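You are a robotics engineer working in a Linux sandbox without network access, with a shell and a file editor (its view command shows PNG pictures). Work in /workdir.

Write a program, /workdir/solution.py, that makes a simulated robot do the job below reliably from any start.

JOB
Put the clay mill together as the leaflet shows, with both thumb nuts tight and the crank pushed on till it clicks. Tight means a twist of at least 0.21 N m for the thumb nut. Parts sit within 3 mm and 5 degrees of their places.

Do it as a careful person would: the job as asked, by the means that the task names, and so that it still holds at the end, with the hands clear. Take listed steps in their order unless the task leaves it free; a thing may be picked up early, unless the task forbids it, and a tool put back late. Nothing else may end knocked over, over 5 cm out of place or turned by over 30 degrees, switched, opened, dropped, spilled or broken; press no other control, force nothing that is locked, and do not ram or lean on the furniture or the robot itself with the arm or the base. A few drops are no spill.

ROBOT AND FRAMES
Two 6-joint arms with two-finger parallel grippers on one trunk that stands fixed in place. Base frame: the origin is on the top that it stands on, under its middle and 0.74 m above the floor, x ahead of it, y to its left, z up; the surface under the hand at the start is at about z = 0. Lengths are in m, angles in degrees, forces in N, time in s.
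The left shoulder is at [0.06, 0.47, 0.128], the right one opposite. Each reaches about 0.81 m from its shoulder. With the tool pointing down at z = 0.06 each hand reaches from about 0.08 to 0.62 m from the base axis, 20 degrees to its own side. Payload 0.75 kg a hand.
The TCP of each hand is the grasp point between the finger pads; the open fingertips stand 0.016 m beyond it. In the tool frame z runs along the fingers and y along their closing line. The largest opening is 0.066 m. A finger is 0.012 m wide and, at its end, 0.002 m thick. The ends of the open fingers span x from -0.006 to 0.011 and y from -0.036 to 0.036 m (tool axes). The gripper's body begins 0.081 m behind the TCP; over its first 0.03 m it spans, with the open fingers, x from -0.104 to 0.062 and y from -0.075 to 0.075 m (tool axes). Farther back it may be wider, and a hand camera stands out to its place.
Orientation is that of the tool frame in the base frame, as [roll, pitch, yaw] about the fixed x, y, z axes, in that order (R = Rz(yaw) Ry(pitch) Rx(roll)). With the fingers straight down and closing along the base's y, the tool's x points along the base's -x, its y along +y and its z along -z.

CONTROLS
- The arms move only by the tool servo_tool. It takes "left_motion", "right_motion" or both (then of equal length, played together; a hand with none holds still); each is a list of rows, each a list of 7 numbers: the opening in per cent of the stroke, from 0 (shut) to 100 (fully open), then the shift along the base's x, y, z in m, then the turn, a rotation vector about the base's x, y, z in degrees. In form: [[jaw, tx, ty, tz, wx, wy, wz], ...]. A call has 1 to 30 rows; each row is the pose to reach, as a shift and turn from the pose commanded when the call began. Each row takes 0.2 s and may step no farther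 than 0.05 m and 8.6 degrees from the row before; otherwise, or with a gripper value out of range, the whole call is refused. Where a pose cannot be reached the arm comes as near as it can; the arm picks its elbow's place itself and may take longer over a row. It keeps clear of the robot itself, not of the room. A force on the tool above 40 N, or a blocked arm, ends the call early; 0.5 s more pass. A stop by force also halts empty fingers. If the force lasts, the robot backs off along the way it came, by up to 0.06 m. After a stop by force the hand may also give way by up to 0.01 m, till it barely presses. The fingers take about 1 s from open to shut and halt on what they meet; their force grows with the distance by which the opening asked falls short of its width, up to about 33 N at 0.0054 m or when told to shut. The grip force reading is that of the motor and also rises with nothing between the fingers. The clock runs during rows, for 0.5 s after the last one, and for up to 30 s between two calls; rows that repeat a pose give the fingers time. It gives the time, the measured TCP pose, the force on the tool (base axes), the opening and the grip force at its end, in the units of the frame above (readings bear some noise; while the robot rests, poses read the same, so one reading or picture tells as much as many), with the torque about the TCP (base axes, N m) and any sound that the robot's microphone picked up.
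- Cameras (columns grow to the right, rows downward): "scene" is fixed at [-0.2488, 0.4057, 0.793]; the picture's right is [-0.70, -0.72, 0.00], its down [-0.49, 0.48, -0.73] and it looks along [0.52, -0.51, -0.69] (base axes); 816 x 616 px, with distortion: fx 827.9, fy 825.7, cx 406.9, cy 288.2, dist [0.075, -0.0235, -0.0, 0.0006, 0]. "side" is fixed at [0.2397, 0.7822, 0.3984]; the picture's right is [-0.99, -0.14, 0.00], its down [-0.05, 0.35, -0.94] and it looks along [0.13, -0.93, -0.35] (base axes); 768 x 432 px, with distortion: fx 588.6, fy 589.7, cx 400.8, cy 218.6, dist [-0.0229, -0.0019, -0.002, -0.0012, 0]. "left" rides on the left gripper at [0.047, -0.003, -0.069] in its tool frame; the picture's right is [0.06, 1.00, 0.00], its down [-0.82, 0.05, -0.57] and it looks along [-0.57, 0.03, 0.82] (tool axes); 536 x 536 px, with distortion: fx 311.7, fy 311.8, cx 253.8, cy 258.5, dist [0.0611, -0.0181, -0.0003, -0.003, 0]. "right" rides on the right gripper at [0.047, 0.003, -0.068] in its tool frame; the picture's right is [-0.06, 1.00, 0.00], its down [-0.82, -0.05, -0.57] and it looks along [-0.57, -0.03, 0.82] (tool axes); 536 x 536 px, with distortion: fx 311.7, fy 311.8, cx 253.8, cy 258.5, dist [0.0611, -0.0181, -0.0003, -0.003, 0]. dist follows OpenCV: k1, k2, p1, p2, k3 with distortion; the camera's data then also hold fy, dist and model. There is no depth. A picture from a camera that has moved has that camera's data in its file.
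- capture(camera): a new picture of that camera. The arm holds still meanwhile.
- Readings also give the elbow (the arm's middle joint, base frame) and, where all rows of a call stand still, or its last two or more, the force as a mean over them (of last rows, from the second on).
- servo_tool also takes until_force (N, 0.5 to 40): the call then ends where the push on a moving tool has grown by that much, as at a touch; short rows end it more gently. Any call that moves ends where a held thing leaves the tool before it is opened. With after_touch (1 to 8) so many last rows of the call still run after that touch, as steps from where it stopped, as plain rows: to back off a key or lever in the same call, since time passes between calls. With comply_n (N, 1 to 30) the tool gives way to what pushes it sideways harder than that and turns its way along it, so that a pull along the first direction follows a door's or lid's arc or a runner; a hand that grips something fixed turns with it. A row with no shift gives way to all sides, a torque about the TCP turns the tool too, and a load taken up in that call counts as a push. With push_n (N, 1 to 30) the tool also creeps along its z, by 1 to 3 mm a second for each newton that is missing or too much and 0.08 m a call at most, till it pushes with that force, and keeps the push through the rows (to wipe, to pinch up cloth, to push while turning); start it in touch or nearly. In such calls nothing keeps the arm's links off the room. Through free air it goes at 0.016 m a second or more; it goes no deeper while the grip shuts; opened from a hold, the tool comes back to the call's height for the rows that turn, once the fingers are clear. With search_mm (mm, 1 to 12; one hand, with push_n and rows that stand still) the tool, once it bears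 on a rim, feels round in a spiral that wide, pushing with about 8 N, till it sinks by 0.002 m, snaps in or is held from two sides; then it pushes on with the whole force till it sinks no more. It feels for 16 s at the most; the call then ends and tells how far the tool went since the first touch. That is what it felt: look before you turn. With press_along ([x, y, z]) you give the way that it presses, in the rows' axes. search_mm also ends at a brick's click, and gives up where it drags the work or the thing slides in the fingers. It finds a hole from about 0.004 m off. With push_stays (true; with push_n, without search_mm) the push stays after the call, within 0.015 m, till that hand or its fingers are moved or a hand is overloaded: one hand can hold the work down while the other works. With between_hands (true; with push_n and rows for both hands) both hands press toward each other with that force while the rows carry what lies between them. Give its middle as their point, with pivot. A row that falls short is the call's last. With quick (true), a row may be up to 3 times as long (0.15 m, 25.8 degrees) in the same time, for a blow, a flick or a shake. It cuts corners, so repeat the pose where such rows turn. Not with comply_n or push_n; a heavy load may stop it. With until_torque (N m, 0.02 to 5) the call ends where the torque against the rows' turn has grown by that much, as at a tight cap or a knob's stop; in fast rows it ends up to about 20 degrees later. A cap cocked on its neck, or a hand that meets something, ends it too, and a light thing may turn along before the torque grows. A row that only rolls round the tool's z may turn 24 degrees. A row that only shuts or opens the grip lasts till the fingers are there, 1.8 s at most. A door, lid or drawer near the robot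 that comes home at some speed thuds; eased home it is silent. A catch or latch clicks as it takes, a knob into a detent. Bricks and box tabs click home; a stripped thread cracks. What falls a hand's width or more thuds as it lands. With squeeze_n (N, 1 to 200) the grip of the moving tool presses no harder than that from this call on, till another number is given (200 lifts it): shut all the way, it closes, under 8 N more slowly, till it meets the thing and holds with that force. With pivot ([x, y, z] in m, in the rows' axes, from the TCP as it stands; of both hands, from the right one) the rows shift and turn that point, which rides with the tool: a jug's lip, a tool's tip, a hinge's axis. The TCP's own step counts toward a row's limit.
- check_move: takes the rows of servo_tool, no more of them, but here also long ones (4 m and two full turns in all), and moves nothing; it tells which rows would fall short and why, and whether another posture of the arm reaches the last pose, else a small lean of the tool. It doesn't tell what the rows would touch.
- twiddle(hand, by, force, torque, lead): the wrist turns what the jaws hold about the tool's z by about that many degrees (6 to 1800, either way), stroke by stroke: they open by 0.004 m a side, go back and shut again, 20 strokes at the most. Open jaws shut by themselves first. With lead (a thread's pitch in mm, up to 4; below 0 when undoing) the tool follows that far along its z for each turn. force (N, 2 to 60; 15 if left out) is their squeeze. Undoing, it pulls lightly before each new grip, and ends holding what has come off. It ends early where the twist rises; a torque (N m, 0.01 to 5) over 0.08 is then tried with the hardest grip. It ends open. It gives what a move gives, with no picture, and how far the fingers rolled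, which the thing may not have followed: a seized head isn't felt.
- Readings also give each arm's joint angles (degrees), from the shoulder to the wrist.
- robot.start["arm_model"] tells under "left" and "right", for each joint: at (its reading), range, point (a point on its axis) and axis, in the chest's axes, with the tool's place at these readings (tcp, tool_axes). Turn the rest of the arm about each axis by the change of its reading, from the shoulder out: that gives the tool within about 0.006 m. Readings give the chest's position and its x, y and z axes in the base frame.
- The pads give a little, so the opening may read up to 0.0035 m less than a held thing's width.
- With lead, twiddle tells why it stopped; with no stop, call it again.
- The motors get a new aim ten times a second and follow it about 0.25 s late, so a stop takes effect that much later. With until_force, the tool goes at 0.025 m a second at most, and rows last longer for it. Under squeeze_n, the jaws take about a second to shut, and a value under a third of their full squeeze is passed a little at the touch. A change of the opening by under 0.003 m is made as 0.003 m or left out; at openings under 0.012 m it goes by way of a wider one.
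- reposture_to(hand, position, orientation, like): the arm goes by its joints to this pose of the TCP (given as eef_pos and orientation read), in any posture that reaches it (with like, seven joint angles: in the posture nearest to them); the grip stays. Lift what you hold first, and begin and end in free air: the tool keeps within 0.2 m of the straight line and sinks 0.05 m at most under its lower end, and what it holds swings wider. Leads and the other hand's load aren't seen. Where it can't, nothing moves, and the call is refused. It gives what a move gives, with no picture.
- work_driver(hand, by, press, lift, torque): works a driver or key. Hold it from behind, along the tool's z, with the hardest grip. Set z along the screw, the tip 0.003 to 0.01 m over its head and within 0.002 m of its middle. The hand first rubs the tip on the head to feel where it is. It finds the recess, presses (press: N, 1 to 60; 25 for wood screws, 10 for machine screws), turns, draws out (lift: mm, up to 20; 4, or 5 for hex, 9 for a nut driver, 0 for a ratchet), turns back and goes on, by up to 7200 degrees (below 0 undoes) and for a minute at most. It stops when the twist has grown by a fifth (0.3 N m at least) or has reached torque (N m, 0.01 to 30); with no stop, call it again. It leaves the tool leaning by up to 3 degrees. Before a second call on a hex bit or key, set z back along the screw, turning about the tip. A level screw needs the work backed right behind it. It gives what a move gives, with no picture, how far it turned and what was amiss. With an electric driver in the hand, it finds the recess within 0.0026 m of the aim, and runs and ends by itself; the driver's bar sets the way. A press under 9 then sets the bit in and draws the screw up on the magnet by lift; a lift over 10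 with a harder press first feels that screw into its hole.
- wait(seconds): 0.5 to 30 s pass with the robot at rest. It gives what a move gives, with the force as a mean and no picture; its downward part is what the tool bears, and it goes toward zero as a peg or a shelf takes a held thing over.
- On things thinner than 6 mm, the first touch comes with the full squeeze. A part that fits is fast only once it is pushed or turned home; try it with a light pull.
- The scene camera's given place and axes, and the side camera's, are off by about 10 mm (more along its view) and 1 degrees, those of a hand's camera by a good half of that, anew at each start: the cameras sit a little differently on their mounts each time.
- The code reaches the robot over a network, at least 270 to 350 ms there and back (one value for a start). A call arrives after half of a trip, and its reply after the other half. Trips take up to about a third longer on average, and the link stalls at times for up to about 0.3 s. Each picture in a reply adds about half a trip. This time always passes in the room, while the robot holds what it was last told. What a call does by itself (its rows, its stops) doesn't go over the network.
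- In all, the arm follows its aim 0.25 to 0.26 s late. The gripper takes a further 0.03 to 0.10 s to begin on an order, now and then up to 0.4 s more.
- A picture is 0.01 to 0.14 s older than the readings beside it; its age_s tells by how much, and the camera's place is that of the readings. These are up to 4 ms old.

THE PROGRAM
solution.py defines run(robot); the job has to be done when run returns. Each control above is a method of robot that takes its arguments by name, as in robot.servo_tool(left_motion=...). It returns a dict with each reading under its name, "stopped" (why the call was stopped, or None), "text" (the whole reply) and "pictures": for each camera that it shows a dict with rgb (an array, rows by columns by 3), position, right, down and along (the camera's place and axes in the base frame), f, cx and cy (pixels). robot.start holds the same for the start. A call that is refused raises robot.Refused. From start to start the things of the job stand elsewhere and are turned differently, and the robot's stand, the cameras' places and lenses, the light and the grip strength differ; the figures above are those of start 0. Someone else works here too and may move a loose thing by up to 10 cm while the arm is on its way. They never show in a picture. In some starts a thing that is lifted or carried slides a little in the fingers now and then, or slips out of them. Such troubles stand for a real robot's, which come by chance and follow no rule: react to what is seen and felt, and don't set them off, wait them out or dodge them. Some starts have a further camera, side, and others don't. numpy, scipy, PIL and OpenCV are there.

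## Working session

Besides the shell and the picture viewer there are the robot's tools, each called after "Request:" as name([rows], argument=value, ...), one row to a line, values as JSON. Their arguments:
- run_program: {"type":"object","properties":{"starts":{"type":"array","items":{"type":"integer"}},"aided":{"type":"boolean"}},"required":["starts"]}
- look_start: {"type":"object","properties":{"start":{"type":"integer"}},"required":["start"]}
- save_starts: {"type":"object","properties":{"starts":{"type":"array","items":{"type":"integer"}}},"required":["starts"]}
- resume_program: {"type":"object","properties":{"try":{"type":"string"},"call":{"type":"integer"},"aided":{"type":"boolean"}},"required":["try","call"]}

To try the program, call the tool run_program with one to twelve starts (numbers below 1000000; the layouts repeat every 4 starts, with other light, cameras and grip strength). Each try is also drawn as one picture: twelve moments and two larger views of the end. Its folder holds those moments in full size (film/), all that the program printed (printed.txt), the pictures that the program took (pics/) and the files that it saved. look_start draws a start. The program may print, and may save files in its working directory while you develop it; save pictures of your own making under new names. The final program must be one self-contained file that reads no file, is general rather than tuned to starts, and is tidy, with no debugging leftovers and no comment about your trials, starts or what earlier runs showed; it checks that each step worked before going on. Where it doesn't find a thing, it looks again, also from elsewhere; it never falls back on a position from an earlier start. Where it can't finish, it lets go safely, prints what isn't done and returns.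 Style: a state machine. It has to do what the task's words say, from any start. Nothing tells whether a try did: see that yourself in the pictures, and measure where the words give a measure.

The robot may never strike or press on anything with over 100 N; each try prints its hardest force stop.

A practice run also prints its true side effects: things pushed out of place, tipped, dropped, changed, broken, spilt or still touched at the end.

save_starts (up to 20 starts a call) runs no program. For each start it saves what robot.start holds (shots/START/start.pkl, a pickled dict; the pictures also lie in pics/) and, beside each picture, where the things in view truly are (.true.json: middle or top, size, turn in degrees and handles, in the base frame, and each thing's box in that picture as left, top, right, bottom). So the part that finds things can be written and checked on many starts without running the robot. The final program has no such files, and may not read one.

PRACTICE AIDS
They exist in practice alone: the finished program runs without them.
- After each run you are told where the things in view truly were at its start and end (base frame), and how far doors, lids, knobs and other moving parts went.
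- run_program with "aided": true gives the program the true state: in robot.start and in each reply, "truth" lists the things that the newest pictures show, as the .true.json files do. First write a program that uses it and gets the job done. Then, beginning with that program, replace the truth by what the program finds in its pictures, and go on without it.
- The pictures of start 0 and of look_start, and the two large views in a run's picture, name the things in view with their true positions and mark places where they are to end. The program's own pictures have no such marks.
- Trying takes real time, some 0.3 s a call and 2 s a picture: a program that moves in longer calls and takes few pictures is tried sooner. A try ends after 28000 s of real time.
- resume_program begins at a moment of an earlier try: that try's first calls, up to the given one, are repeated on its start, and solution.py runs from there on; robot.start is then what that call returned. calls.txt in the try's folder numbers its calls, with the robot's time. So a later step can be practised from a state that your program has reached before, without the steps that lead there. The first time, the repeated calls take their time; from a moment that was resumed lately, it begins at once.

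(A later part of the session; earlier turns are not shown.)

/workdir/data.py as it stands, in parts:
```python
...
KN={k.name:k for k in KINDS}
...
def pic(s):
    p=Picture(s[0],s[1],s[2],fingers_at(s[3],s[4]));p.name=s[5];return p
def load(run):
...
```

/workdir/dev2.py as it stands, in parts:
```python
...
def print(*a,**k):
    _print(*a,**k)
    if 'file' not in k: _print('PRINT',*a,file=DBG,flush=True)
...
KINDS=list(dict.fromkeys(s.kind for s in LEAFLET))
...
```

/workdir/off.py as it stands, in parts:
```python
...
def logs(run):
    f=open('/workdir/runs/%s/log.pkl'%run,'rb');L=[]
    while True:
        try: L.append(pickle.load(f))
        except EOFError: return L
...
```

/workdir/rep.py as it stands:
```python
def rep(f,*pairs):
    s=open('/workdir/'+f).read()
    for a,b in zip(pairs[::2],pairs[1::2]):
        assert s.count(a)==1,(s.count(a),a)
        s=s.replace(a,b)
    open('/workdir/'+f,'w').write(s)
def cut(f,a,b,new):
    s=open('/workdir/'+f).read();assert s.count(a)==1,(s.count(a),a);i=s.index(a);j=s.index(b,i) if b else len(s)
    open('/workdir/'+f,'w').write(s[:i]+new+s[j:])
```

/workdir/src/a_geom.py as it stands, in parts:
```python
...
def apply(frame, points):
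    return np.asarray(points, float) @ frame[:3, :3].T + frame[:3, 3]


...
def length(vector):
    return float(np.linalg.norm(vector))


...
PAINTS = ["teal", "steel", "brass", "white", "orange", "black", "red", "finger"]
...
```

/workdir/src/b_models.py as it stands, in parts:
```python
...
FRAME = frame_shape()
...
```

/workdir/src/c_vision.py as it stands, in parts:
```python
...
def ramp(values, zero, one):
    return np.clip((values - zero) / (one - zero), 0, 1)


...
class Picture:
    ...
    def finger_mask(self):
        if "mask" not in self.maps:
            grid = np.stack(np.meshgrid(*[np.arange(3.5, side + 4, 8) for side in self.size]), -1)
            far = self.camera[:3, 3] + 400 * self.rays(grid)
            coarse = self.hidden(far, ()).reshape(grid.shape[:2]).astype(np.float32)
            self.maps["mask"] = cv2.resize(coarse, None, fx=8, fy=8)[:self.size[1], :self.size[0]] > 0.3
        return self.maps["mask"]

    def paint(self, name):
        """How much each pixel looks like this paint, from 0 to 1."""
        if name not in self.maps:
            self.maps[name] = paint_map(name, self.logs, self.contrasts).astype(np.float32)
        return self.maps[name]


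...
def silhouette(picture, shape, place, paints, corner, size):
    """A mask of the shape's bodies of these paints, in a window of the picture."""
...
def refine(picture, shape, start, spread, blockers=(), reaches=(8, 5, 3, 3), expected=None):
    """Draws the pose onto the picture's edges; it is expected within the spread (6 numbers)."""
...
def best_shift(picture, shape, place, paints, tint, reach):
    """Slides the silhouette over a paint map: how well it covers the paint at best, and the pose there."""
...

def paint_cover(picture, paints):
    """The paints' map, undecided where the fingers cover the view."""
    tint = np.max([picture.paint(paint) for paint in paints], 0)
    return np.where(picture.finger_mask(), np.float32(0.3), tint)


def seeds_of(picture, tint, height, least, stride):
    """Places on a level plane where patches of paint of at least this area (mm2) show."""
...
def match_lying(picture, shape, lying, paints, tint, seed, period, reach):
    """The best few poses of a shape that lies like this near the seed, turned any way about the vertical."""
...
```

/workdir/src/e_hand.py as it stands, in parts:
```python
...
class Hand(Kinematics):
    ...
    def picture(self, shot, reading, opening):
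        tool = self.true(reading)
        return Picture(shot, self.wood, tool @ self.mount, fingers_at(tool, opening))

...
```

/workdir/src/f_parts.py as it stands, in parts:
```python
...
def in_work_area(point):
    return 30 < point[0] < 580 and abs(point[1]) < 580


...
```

Request:
run_program(starts=[0], aided=true)

```text
start 0: the program ran to its end; ended at 41 s after 113 calls; force stops 0; side effects: none; picture: runs/016_start0/film.png
truly, at the start (base frame, m): brass bearing middle [0.176, 0.042, 0.011], turned -87.0 degrees; middle bearing middle [0.275, 0.046, 0.019], turned -86.0 degrees; top bearing middle [0.222, 0.229, 0.016], turned -65.0 degrees; bridge bar middle [0.407, -0.039, 0.006], turned -61.0 degrees; brass bearing middle [0.252, 0.093, 0.011], turned -103.0 degrees; middle bearing middle [0.202, 0.146, 0.019], turned -111.0 degrees; top bearing middle [0.36, 0.093, 0.016], turned -87.0 degrees; bridge bar middle [0.446, 0.063, 0.006], turned -116.0 degrees; drive roller middle [0.224, -0.4, 0.026], turned 33.0 degrees; top roller middle [0.286, -0.347, 0.026], turned -147.0 degrees; feed guide middle [0.405, -0.466, 0.009], turned -87.0 degrees; thumb nut middle [0.362, 0.146, 0.007], turned -82.0 degrees; thumb nut middle [0.507, 0.219, 0.007], turned -103.0 degrees; crank middle [0.435, -0.275, 0.01], turned 6.0 degrees; roller rest middle [0.252, -0.369, 0.014], turned -57.0 degrees; pegged heart middle [0.284, 0.401, 0.016], turned -92.0 degrees
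truly, at the end (base frame, m): brass bearing middle [0.176, 0.042, 0.011], turned -87.0 degrees; middle bearing middle [0.275, 0.046, 0.019], turned -86.0 degrees; top bearing middle [0.222, 0.229, 0.016], turned -65.0 degrees; bridge bar middle [0.407, -0.039, 0.006], turned -61.0 degrees; brass bearing middle [0.252, 0.093, 0.011], turned -103.0 degrees; middle bearing middle [0.202, 0.146, 0.019], turned -111.0 degrees; top bearing middle [0.36, 0.093, 0.016], turned -87.0 degrees; bridge bar middle [0.446, 0.063, 0.006], turned -116.0 degrees; drive roller middle [0.224, -0.4, 0.026], turned 33.0 degrees; top roller middle [0.286, -0.347, 0.026], turned -147.0 degrees; feed guide middle [0.405, -0.466, 0.009], turned -87.0 degrees; thumb nut middle [0.362, 0.146, 0.007], turned -82.0 degrees; thumb nut middle [0.507, 0.219, 0.007], turned -103.0 degrees; crank middle [0.435, -0.275, 0.01], turned 6.0 degrees; roller rest middle [0.252, -0.369, 0.014], turned -57.0 degrees; pegged heart middle [0.284, 0.401, 0.016], turned -92.0 degrees
z 25 yaw 0   .   .   .   .   .   .
z 25 yaw 45  75  45   .   .   .   .
z 25 yaw 90  73  53   .   .   .   .
z 25 yaw 135  61  24   .   .   .   .
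z 25 yaw 180  24  22  22  21  21  21
z 60 yaw 0   .   .   .   .   .   .
z 60 yaw 45  40   8   .   .   .   .
z 60 yaw 90  38  20   .   .   .   .
z 60 yaw 135  27   .   .   .   .   .
z 60 yaw 180  20  19  18  17  17  17
tilt 0  14  39  63   6  40  68
tilt 8   .  28  58   .  26  63
tilt 15   .   9  55   .   .  58
tilt 22   .   .  50   .   .  54
tilt 30   .   .  45   .   .  48
trunk 0  53   5   .   .   .
trunk 90   4  55  13   .   .
trunk 180  83  77  72  67  62
trunk 270  18   7  16   .   .
```

```bash
cd /workdir && export OPENBLAS_NUM_THREADS=1 && python - <<'E'
from rep import *
f='src/c_vision.py'
rep(f,'''def paint_cover(''','''def stands_free(picture, shape, place):
    """How much of what shows round a shape is table or frame, as it is round a part but not round a picture or a toy."""
    mask = silhouette(picture, shape, place, PAINTS, np.zeros(2), picture.size)
    ring = cv2.dilate(mask, np.ones((21, 21), np.uint8)) > cv2.dilate(mask, np.ones((7, 7), np.uint8))
    ring &= ~picture.finger_mask()
    return float(np.maximum(picture.paint("wood"), picture.paint("teal"))[ring].mean()) if ring.any() else 0.0


def paint_cover(''')
E
cat > ev2.py <<'E'
from data import *
from multiprocessing import Pool
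def one(run):
    shots,F,T,per=load(run);R=[]
    for s in shots:
        p=pic(s)
        for k in KINDS:
            lying=k.lyings[0];reach=k.shape.reach;height=apply(lying,k.shape.middle)[2];tint=paint_cover(p,k.paints)
            for seed in seeds_of(p,paint_cover(p,k.paints[:1]),height,0.25*reach**2,max(45,2*reach)):
                if not in_work_area(seed): continue
                px=int(8+0.6*reach*p.focal[0]/length(seed-p.camera[:3,3]));c=[]
                for cover,place in match_lying(p,k.shape,lying,k.paints,tint,seed,k.period,px):
                    if cover>0.25:
                        fit=refine(p,k.shape,place,[6,6,0.3 if k.rolls else 0.7,0.4,0.4,10],[(FRAME,F)],(6,4,3,3) if length(place[:3,3]-p.camera[:3,3])>220 else (10,6,4,3))
                        cv=best_shift(p,k.shape,fit.place,k.paints,tint,1)[0]
                        c.append((fit.support*np.sqrt(cover)*ramp(fit.shown,.1,.7),fit,cover,cv))
                if c:
                    _,fit,cover,cv=max(c,key=lambda x:x[0]);m=apply(fit.place,k.shape.middle)
                    if not in_work_area(m): continue
                    d,n=min((length(m[:2]-apply(t,KN[n].shape.middle)[:2]),n) for n,t in T)
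                    lab='true' if d<14 and (n==k.name or k.rolls and 'roller' in n) else 'near' if d<KN[n].shape.reach+10 else 'false'
                    R.append((run,p.name,k.name,lab,fit.support,cover,cv,fit.shown,stands_free(p,k.shape,fit.place),length(m-p.camera[:3,3]),*m[:2]))
    return R
if __name__=='__main__':
    R=sum(Pool(2).map(one,['008_start0','008_start4','008_start9','014_start0','014_start1','014_start3']),[]);pickle.dump(R,open('R.pkl','wb'))
    for k in KINDS:
        for lab in ('true','near','false'):
            A=np.array([r[4:10] for r in R if r[2]==k.name and r[3]==lab and r[7]>0.5 and (lab=='true' or r[4]*r[5]**.5>0.25)])
            if len(A): print('%-15s %-5s %3d'%(k.name,lab,len(A)),*['%s %s'%(n,np.percentile(A[:,i],(10,50,90)).round(2)) for n,i in (('sup',0),('cov',2),('free',4))],'dist',np.percentile(A[:,5],(10,50,90)).round())
E
time python ev2.py; python - <<'E'
from off import *
print([ (k,v) for l in logs('015_start2') if 'snap' in l[2].get('text','') for k,v in l[2].items() if not k.startswith(('left','right','chest','text'))])
E
```

```text
brass bearing   true  137 sup [0.47 0.85 0.95] cov [0.37 0.82 0.9 ] free [0.91 1.   1.  ] dist [316. 374. 479.]
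brass bearing   false   1 sup [0.47 0.47 0.47] cov [0.3 0.3 0.3] free [0.71 0.71 0.71] dist [849. 849. 849.]
drive roller    true   42 sup [0.48 0.72 0.85] cov [0.58 0.8  0.94] free [0.65 0.9  0.97] dist [317. 362. 530.]
drive roller    near   16 sup [0.36 0.47 0.52] cov [0.52 0.6  0.67] free [0.66 0.79 0.9 ] dist [351. 502. 655.]
drive roller    false   7 sup [0.47 0.52 0.56] cov [0.44 0.6  0.67] free [0.4  0.51 0.68] dist [727. 794. 817.]
middle bearing  true  108 sup [0.37 0.81 0.93] cov [0.59 0.82 0.96] free [0.81 1.   1.  ] dist [318. 362. 468.]
middle bearing  near  344 sup [0.33 0.38 0.52] cov [0.56 0.68 0.77] free [0.53 0.75 0.93] dist [330. 464. 698.]
middle bearing  false 159 sup [0.32 0.39 0.52] cov [0.47 0.61 0.71] free [0.35 0.6  0.79] dist [369. 613. 791.]
top roller      true   54 sup [0.45 0.74 0.9 ] cov [0.59 0.8  0.97] free [0.64 0.9  0.96] dist [316. 357. 424.]
top roller      near   16 sup [0.33 0.41 0.56] cov [0.51 0.59 0.65] free [0.4  0.67 0.93] dist [355. 637. 716.]
top roller      false  11 sup [0.37 0.49 0.56] cov [0.45 0.5  0.66] free [0.41 0.54 0.77] dist [428. 741. 814.]
top bearing     true  120 sup [0.68 0.93 0.98] cov [0.7  0.96 0.99] free [0.85 1.   1.  ] dist [335. 408. 557.]
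top bearing     near   64 sup [0.34 0.39 0.52] cov [0.4  0.59 0.7 ] free [0.36 0.54 0.76] dist [351. 413. 640.]
top bearing     false  82 sup [0.38 0.44 0.48] cov [0.41 0.5  0.68] free [0.35 0.45 0.92] dist [468. 736. 796.]
bridge bar      true  149 sup [0.39 0.66 0.88] cov [0.59 0.79 0.92] free [0.94 1.   1.  ] dist [316. 393. 477.]
bridge bar      near  373 sup [0.36 0.43 0.55] cov [0.52 0.6  0.73] free [0.44 0.66 0.88] dist [343. 430. 712.]
bridge bar      false 282 sup [0.39 0.48 0.59] cov [0.47 0.61 0.73] free [0.44 0.62 0.9 ] dist [371. 563. 817.]
thumb nut       true   94 sup [0.83 0.99 1.  ] cov [0.59 0.84 0.93] free [0.85 1.   1.  ] dist [319. 423. 553.]
thumb nut       near  107 sup [0.37 0.44 0.59] cov [0.36 0.56 0.65] free [0.38 0.65 0.84] dist [388. 647. 765.]
thumb nut       false 129 sup [0.35 0.39 0.47] cov [0.48 0.55 0.7 ] free [0.35 0.55 0.69] dist [653. 729. 803.]
feed guide      true   47 sup [0.6  0.83 0.93] cov [0.56 0.81 0.97] free [0.71 0.93 1.  ] dist [338. 580. 699.]
feed guide      near   63 sup [0.35 0.39 0.56] cov [0.46 0.63 0.67] free [0.54 0.72 0.88] dist [338. 396. 688.]
feed guide      false  27 sup [0.36 0.46 0.58] cov [0.4  0.53 0.62] free [0.5  0.61 0.88] dist [396. 739. 809.]
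crank           true   45 sup [0.79 0.89 0.93] cov [0.51 0.82 0.91] free [0.97 1.   1.  ] dist [326. 411. 555.]
[('stopped', None), ('time', 3939.5), ('heard', 'snap')]
real	3m6.360s
user	5m39.195s
sys	0m0.730s
```

```bash
cd /workdir; ls; wc -l src/*.py; cat mk.sh; cat src/a_geom.py src/b_models.py
```

```text
R.pkl
X.pkl
__pycache__
ba.py
cal1.py
crop.py
data.py
dev.py
dev2.py
dry.py
ds
ev1.py
ev2.py
ex1.py
ex2.py
ex3.py
ex4.py
ex5.py
ex6.py
ex7.py
ex8.py
ex9.py
geo.py
joint.py
lib.py
m1.pkl
m2.pkl
m3.pkl
m4.pkl
m5.pkl
m6.pkl
m8.pkl
meas1.py
meas2.py
meas3.py
meas4.py
meas5.py
meas6.py
meas7.py
meas8.py
meas9.py
mk.sh
mont.py
off.py
old_geom.py
pics
pm.py
rep.py
runs
shots
solution.py
src
start0
t1.pkl
t1.py
t10.py
t11.py
t12.py
t13.py
t14.py
t2.pkl
t2.py
t3.pkl
t3.py
t4.py
t5.py
t6.py
t7.py
t8.py
t9.py
v
xlib.py
  222 src/a_geom.py
  175 src/b_models.py
  307 src/c_vision.py
  112 src/d_arm.py
  181 src/e_hand.py
  176 src/f_parts.py
  156 src/g_plan.py
  491 src/h_job.py
 1820 total
#!/bin/bash
# mk.sh [extra python line]: dev build
cd /workdir; cat src/[a-h]_*.py dev2.py > solution.py; [ -n "$1" ] && echo "$1" >> solution.py; [ -n "$2" ] && cat "$2" >> solution.py; python -m py_compile solution.py
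import copy
from collections import Counter
from enum import Enum

import cv2
import numpy as np
from scipy.optimize import least_squares
from scipy.spatial import ConvexHull
from scipy.spatial.transform import Rotation

cv2.setNumThreads(1)


# ---------------------------------------------------------------------------
# Poses: 4 x 4 matrices, lengths in mm, angles in degrees
# ---------------------------------------------------------------------------

def turn(vector):
    return Rotation.from_rotvec(np.array(vector, float), degrees=True).as_matrix()


def turn_of(matrix):
    return Rotation.from_matrix(matrix[:3, :3]).as_rotvec(degrees=True)


def pose(place=(0, 0, 0), rotation=None):
    out = np.eye(4)
    out[:3, 3] = place
    if rotation is not None:
        out[:3, :3] = rotation
    return out


def shift(x=0.0, y=0.0, z=0.0):
    return pose((x, y, z))


def spin(x=0.0, y=0.0, z=0.0):
    return pose(rotation=turn((x, y, z)))


def inverse(frame):
    return pose(-frame[:3, :3].T @ frame[:3, 3], frame[:3, :3].T)


def apply(frame, points):
    return np.asarray(points, float) @ frame[:3, :3].T + frame[:3, 3]


def nudged(frame, step):
    """The frame shifted by step[:3] and turned about its origin by step[3:]."""
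    return pose(frame[:3, 3] + step[:3], turn(step[3:]) @ frame[:3, :3])


def difference(frame, reference):
    """The step that nudges the reference onto the frame."""
    return np.r_[frame[:3, 3] - reference[:3, 3], turn_of(frame[:3, :3] @ reference[:3, :3].T)]


def between(start, end, stride, swing):
    """Even steps from start (left out) to end, none longer than stride or swing."""
    step = difference(end, start)
    count = max(1, int(np.ceil(max(length(step[:3]) / stride, length(step[3:]) / swing))))
    return [nudged(start, step * (k + 1) / count) for k in range(count)]


def length(vector):
    return float(np.linalg.norm(vector))


def unit(vectors):
    vectors = np.asarray(vectors, float)
    return vectors / (np.linalg.norm(vectors, axis=-1, keepdims=True) + 1e-12)


def yaw_of(frame):
    return np.degrees(np.arctan2(frame[1, 0], frame[0, 0]))


def wrapped(angle, period=360.0):
    return (angle + period / 2) % period - period / 2


HERE = np.eye(4)
ALONG_Y = spin(x=-90)
DOWN = spin(y=180)


# ---------------------------------------------------------------------------
# Shapes: sampled edges to match in pictures, convex hulls to hide and to avoid
# ---------------------------------------------------------------------------

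PAINTS = ["teal", "steel", "brass", "white", "orange", "black", "red", "finger"]
CORNER, FLANK, HOLE = range(3)


class Hull:
    """A convex body given by its corners."""

    def __init__(self, corners, paint, inset):
        self.corners, self.paint, self.inset = np.array(corners, float), paint, inset
        planes = np.unique(ConvexHull(self.corners).equations.round(5), axis=0)
        self.normals, self.offsets = planes[:, :3], -planes[:, 3]
        self.centre = self.corners.mean(0)
        self.reach = np.linalg.norm(self.corners - self.centre, axis=1).max()


class Shape:
    """A rigid thing as short pieces of edge and as a union of convex hulls."""

    def __init__(self):
        self.rows, self.hulls = [], []

    def edge(self, start, end, face_a, face_b, paint, radius=0.0, kind=CORNER):
        """A straight edge between two faces, rounded by the radius."""
        start, end = np.array(start, float), np.array(end, float)
        span = length(end - start)
        count = max(1, int(round(span)))
        face_a, face_b = unit(face_a), unit(face_b)
        core = -radius * (face_a + face_b) / (1 + face_a @ face_b)
        rest = [*unit(end - start), *face_a, *face_b, radius, span / count, PAINTS.index(paint), kind]
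        self.rows += [[*(start + (end - start) * (k + 0.5) / count + core), *rest] for k in range(count)]

    def arc(self, frame, radius, paint, cap, span=(0, 360), hollow=False, rounding=0.0):
        """A rim round the frame's z axis; its flat face looks along cap * z."""
        count = max(6, int(np.radians(span[1] - span[0]) * radius * 1.3))
        angles = np.radians(np.linspace(span[0], span[1], count + 1))
        points = apply(frame, radius * np.c_[np.cos(angles), np.sin(angles), 0 * angles])
            wall = ((a + b) / 2 - frame[:3, 3]) * (-1 if hollow else 1)
            self.edge(a, b, cap * frame[:3, 2], wall, paint, rounding, HOLE if hollow else CORNER)

    def hull(self, corners, paint, rounding=0.0):
        self.hulls.append(Hull(corners, paint, 0.3 + 0.45 * rounding))

    def block(self, low, high, paint, rounding=0.0):
        """A box without edges to match."""
        xs, ys, zs = zip(low, high)
        self.hull([(x, y, z) for x in xs for y in ys for z in zs], paint, rounding)

    def box(self, low, high, paint, rounding=0.0, foot=True):
        self.block(low, high, paint, rounding)
        (x0, y0, z0), (x1, y1, z1) = np.minimum(low, high), np.maximum(low, high)
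        outline = [(x0, y0), (x1, y0), (x1, y1), (x0, y1)]
        walls, up = [(0, -1, 0), (1, 0, 0), (0, 1, 0), (-1, 0, 0)], np.array([0, 0, 1.0])
        for k in range(4):
            a, b = outline[k], outline[(k + 1) % 4]
            a0, b0, a1, b1 = np.array([(*a, z0), (*b, z0), (*a, z1), (*b, z1)], float)
            trim = unit(b1 - a1) * rounding
            self.edge(a1 + trim, b1 - trim, up, walls[k], paint, rounding)
            self.edge(a0 + up * rounding, a1 - up * rounding, walls[k - 1], walls[k], paint, rounding)
            if foot:
                self.edge(a0 + trim, b0 - trim, -up, walls[k], paint, rounding)

    def rod(self, frame, radius, low, high, paint, rims=(True, True), rounding=0.0):
        """A cylinder round the frame's z axis."""
        ring = [(radius * np.cos(a), radius * np.sin(a)) for a in np.arange(16) * np.pi / 8]
        self.hull(apply(frame, [(*point, z) for point in ring for z in (low, high)]), paint, rounding)
        span = high - low - 2 * rounding
        count = max(1, int(span))
        for z in low + rounding + span * (np.arange(count) + 0.5) / count:
            for side in (1, -1):
                self.rows.append([*apply(frame, (0, 0, z)), *(side * frame[:3, 2]), *[0] * 6,
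                                  radius, 1.0, PAINTS.index(paint), FLANK])
        for drawn, z, cap in zip(rims, (low, high), (-1, 1)):
            if drawn:
                self.arc(frame @ shift(z=z), radius, paint, cap, rounding=rounding)

    def finish(self):
        rows = np.array(self.rows, float).reshape(-1, 16)
        self.core, self.along = rows[:, 0:3], rows[:, 3:6]
        self.face_a, self.face_b = rows[:, 6:9], rows[:, 9:12]
        self.radius, self.span = rows[:, 12], rows[:, 13]
        self.paint, self.kind = rows[:, 14].astype(int), rows[:, 15].astype(int)
        self.rank = (np.arange(len(rows)) * 0.41421356) % 1
        self.corners = np.vstack([hull.corners for hull in self.hulls])
        self.middle = (self.corners.min(0) + self.corners.max(0)) / 2
        self.reach = np.linalg.norm(self.corners - self.middle, axis=1).max()
        return self

    def outline(self, eye):
        """The edge pieces that face the eye: index, point, outward way, and whether it is a contour."""
        sight = unit(eye - self.core)
        front_a = np.sum(self.face_a * sight, 1) > 0
        front_b = np.sum(self.face_b * sight, 1) > 0
        middle = unit(self.face_a + self.face_b)
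        across = unit(np.cross(self.along, sight))
        across[np.sum(across * middle, 1) < 0] *= -1
        contour = (front_a != front_b) | (self.kind == FLANK)
        points = self.core + self.radius[:, None] * np.where(contour[:, None], across, middle)
        index = np.flatnonzero(contour | (front_a & front_b))
        return index, points[index], across[index], contour[index]

    def hides(self, eye, points, grown=0.0):
        """Which points lie behind this shape as seen from the eye."""
        hidden = np.zeros(len(points), bool)
        rays = points - eye
        squares = np.sum(rays * rays, 1)

        def passing(centre, reach):
            nearest = np.clip(rays @ (centre - eye) / squares, 0, 1)
            return np.linalg.norm(eye + rays * nearest[:, None] - centre, axis=1) < reach + grown

        if not passing(self.middle, self.reach).any():
            return hidden
        for hull in self.hulls:
            near = np.flatnonzero(~hidden & passing(hull.centre, hull.reach))
            if len(near):
                rate = rays[near] @ hull.normals.T
                rate[np.abs(rate) < 1e-9] = 1e-9
                share = (hull.offsets - hull.inset + grown - hull.normals @ eye) / rate
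                hidden[near] = np.where(rate < 0, share, 0).max(1).clip(0) < np.where(rate > 0, share, 1).min(1).clip(None, 1)
        return hidden

    def gap(self, points, limit):
        """How near the points come to this shape (no more than the limit)."""
        points = points[np.linalg.norm(points - self.middle, axis=1) < self.reach + limit]
        for hull in self.hulls if len(points) else ():
            near = points[np.linalg.norm(points - hull.centre, axis=1) < hull.reach + limit]
            if len(near):
                limit = min(limit, (near @ hull.normals.T - hull.offsets).max(1).min())
        return limit


# ---------------------------------------------------------------------------
# The mill's parts and the hand. In the frame's axes x leads from the feed side
# through the rollers, y along them away from the crank, z up from the table.
# ---------------------------------------------------------------------------

TOWER_Y, POST_X, POST_TOP, SILL = 82.0, 22.0, 142.9, 50.0
STUD_TOP, PIN_TOP = 164.0, 153.6
PEG_X, PEG_Y, PEG_TOP, PEG_PIN_TOP = -47.0, 42.0, 84.3, 93.1
DRIVE_Z, TOP_Z, SHAFT_END = 72.0, 110.0, -119.0
FINGERTIP = np.array([3.5, 0.0, 16.0])
WIDEST = 65.9


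def frame_shape():
    shape = Shape()
    shape.box((-64.7, -94.9, 0), (64.7, 94.9, 12.1), "teal", 2.5)
    for side in (1, -1):
        y = side * TOWER_Y
        shape.block((-30.9, y - 7.8, 12), (30.9, y + 7.8, SILL), "teal", 1.0)
        for end, top in ((-1, STUD_TOP), (1, PIN_TOP)):
            x = end * POST_X
            shape.arc(shift(end * 52, y, 14.6), 4.5, "steel", 1)
            shape.box((x - 8.9, y - 7.8, SILL), (x + 8.9, y + 7.8, POST_TOP), "teal", 1.0, foot=False)
            shape.rod(shift(x, y), 3.9, POST_TOP, top, "steel", (False, True), 1.0)
            for face in (1, -1):
                corner = (x + end * 8.9, y + face * 7.8)
                shape.edge((*corner, 12), (*corner, SILL), (end, 0, 0), (0, face, 0), "teal", 1.0)
        for face in (1, -1):
            shape.edge((-13, y + face * 7.8, SILL), (13, y + face * 7.8, SILL), (0, 0, 1), (0, face, 0), "teal", 1.0)
        shape.rod(shift(PEG_X, side * PEG_Y), 8.8, 12, PEG_TOP, "teal", (False, True), 0.7)
        shape.rod(shift(PEG_X, side * PEG_Y), 3.0, PEG_TOP, PEG_PIN_TOP, "steel", (False, True), 0.6)
    return shape.finish()


def bearing_shape(paint, height, groove_below, groove_above):
    """An H seen from above: a web between the posts and four flanges beside them."""
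    shape = Shape()
    long, wide, web, slot, groove = 17.9, 13.5, 12.6, 8.5, 5.3
    faces = ((0, -1, groove * groove_below), (height, 1, groove * groove_above))
    shape.block((-web, -wide, faces[0][2]), (web, wide, height - faces[1][2]), paint)
    for end in (1, -1):
        shape.block((end * groove if groove_below or groove_above else 0, -wide, 0), (end * web, wide, height), paint)
        for z, up, radius in faces:
            shape.edge((end * web, -slot, z), (end * web, slot, z), (0, 0, up), (end, 0, 0), paint)
            if radius:
                shape.edge((end * radius, -wide, z), (end * radius, wide, z), (0, 0, up), (-end, 0, 0), paint)
            elif end > 0:
                shape.block((-web, -wide, z), (web, wide, z - up * 8), paint)
        for side in (1, -1):
            x, outer, inner = end * long, side * wide, side * slot
            shape.block((end * 11, inner, 0), (x, outer, height), paint)
            shape.edge((x, outer, 0), (x, outer, height), (end, 0, 0), (0, side, 0), paint)
            shape.edge((x, inner, 0), (x, inner, height), (end, 0, 0), (0, -side, 0), paint)
            for z, up, radius in faces:
                shape.edge((end * radius, outer, z), (x, outer, z), (0, 0, up), (0, side, 0), paint)
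                shape.edge((x, inner, z), (x, outer, z), (0, 0, up), (end, 0, 0), paint)
                shape.edge((end * web, inner, z), (x, inner, z), (0, 0, up), (0, -side, 0), paint)
    for side in (1, -1):
        for (z, up, radius), span in zip(faces, ((180, 360), (0, 180))):
            if radius:
                shape.arc(shift(0, side * wide, z) @ ALONG_Y, radius, paint, side, span, hollow=True)
    return shape.finish()


def bar_shape():
    shape = Shape()
    shape.box((-34, -11, 0), (34, 11, 12), "steel", 0.3)
    for end in (1, -1):
        for z, cap in ((0, -1), (12, 1)):
            shape.arc(shift(end * POST_X, 0, z), 4.2, "steel", cap, hollow=True)
    return shape.finish()


def nut_shape():
    shape = Shape()
    shape.rod(HERE, 14, 0, 14, "black", rounding=1.0)
    for z, cap in ((0, -1), (14, 1)):
        shape.arc(shift(z=z), 4.2, "black", cap, hollow=True)
    return shape.finish()


def roller_shape(paint, driven):
    shape = Shape()
    shape.rod(ALONG_Y, 18, -67, 67, paint, rounding=1.2)
    shape.rod(ALONG_Y, 4.9, 67, 96.8, "steel", (False, True), 0.6)
    shape.rod(ALONG_Y, 4.9, -104 if driven else -96.8, -67, "steel", (True, False), 0.6)
    if driven:
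        shape.rod(ALONG_Y, 3.7, SHAFT_END, -104, "steel", (True, False), 0.8)
    return shape.finish()


def guide_shape():
    shape = Shape()
    shape.block((-27, -60, 0), (27, 60, 3), "steel")
    for side in (1, -1):
        shape.box((-27, side * 60, 0), (27, side * 63, 18), "steel")
        shape.arc(shift(0, side * PEG_Y, 3), 3.5, "steel", 1, hollow=True)
        for z, up in ((0, -1), (3, 1)):
            shape.edge((side * 27, -60, z), (side * 27, 60, z), (0, 0, up), (side, 0, 0), "steel")
    return shape.finish()


def crank_shape():
    """The origin is the mouth of the hub's hole; the arm leads along x, the handle along -y."""
    shape = Shape()
    shape.rod(ALONG_Y, 10, -16, 0, "black", (False, True), 0.5)
    shape.arc(ALONG_Y, 4.0, "black", 1, hollow=True)
    shape.rod(shift(46) @ ALONG_Y, 9.7, -62.3, -24, "red", (True, False), 5.0)
    shape.block((0, -24, -9.8), (46, -16, 9.8), "red", 1.0)
    for x, span in ((0, (90, 270)), (46, (-90, 90))):
        shape.rod(shift(x) @ ALONG_Y, 9.8, -24, -16, "red", (False, False), 1.0)
        for y, face in ((-24, -1), (-16, 1)):
            shape.arc(shift(x, y) @ ALONG_Y, 9.8, "red", face, span, rounding=1.0)
    for y, face in ((-24, -1), (-16, 1)):
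        for up in (1, -1):
            shape.edge((0, y, up * 9.8), (46, y, up * 9.8), (0, face, 0), (0, 0, up), "red", 1.0)
    return shape.finish()


def finger_shape(side):
    """One finger of the shut hand, in tool axes."""
    shape = Shape()
    far_tip, near_tip = np.array([-1.7, 0, 16.0]), np.array([8.65, 0, 16.0])
    far_root, near_back = np.array([-23.6, side * 6.0, -44]), np.array([15.9, side * 15.7, -20])
    shape.edge(far_tip, near_tip, (0, -side, 0), (-0.5, 0, 1), "finger")
    shape.edge(far_tip + 0.05 * (far_root - far_tip), far_root, (0, -side, 0), (-1, side, 0), "finger")
    shape.edge(near_tip + 0.05 * (near_back - near_tip), near_back, (1, -side, 0), (-1, side, 0), "finger")
    blade = [(-15, 16, -20), (15.9, 3, -20), (18, 23, -36), (-26, 27, -50), (-26, 6.5, -50), (21, 6, -50), (21, 27, -50)]
    shape.hull([far_tip, near_tip, *(np.array(blade) * (1, side, 1))], "finger")
    shape.rod(shift(19.5, 0, -41.5) @ ALONG_Y, 10, *sorted((side * 5.5, side * 27)), "finger", (False, False))
    shape.block((-24, side * 6, -70), (22, side * 27, -50), "finger")
    shape.rows = [row for row in shape.rows if row[-1] != FLANK]
    return shape.finish()


def block_shape(low, high):
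    shape = Shape()
    shape.block(low, high, "black")
    return shape.finish()


def skin(low, high, step):
    """Points all over a box's faces."""
    axes = [np.linspace(a, b, 2 + int(abs(b - a) / step)) for a, b in zip(low, high)]
    points = np.stack(np.meshgrid(*axes), -1).reshape(-1, 3)
    return points[((points == low) | (points == high)).any(1)]


def finger_skin():
    sections = [(16, -1.7, 8.7, 0, 1.5), (-20, -15, 16, 3, 16), (-34, -20, 27, 5, 24), (-46, -27, 30, 6, 27), (-68, -22, 22, 6, 27)]
    table = np.array(sections[::-1], float)
    rings = []
    for z in np.linspace(16, -68, 22):
        x0, x1, y0, y1 = [np.interp(z, table[:, 0], table[:, k]) for k in range(1, 5)]
        rings += [(x, y, z) for x in np.linspace(x0, x1, 2 + int((x1 - x0) / 6)) for y in (y0, (y0 + y1) / 2, y1)]
    return np.array(rings)


FRAME = frame_shape()
FINGERS = {side: finger_shape(side) for side in (1, -1)}
FINGER_SKIN = finger_skin()
PALM_SKIN = np.vstack([skin((-21, -75, -92), (21, 75, -69), 7), skin((21, -8, -94), (62, 8, -73), 7),
                       skin((-104, -22, -150), (-50, 22, -104), 11), skin((-32, -30, -190), (32, 30, -92), 16)])


def hand_points(opening):
    """Points all over the hand, in tool axes."""
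    finger = FINGER_SKIN + (0, opening / 2, 0)
    return np.vstack([finger, finger * (1, -1, 1), PALM_SKIN])


def fingers_at(tool, opening):
    return [(FINGERS[side], tool @ shift(y=side * opening / 2)) for side in FINGERS]
```

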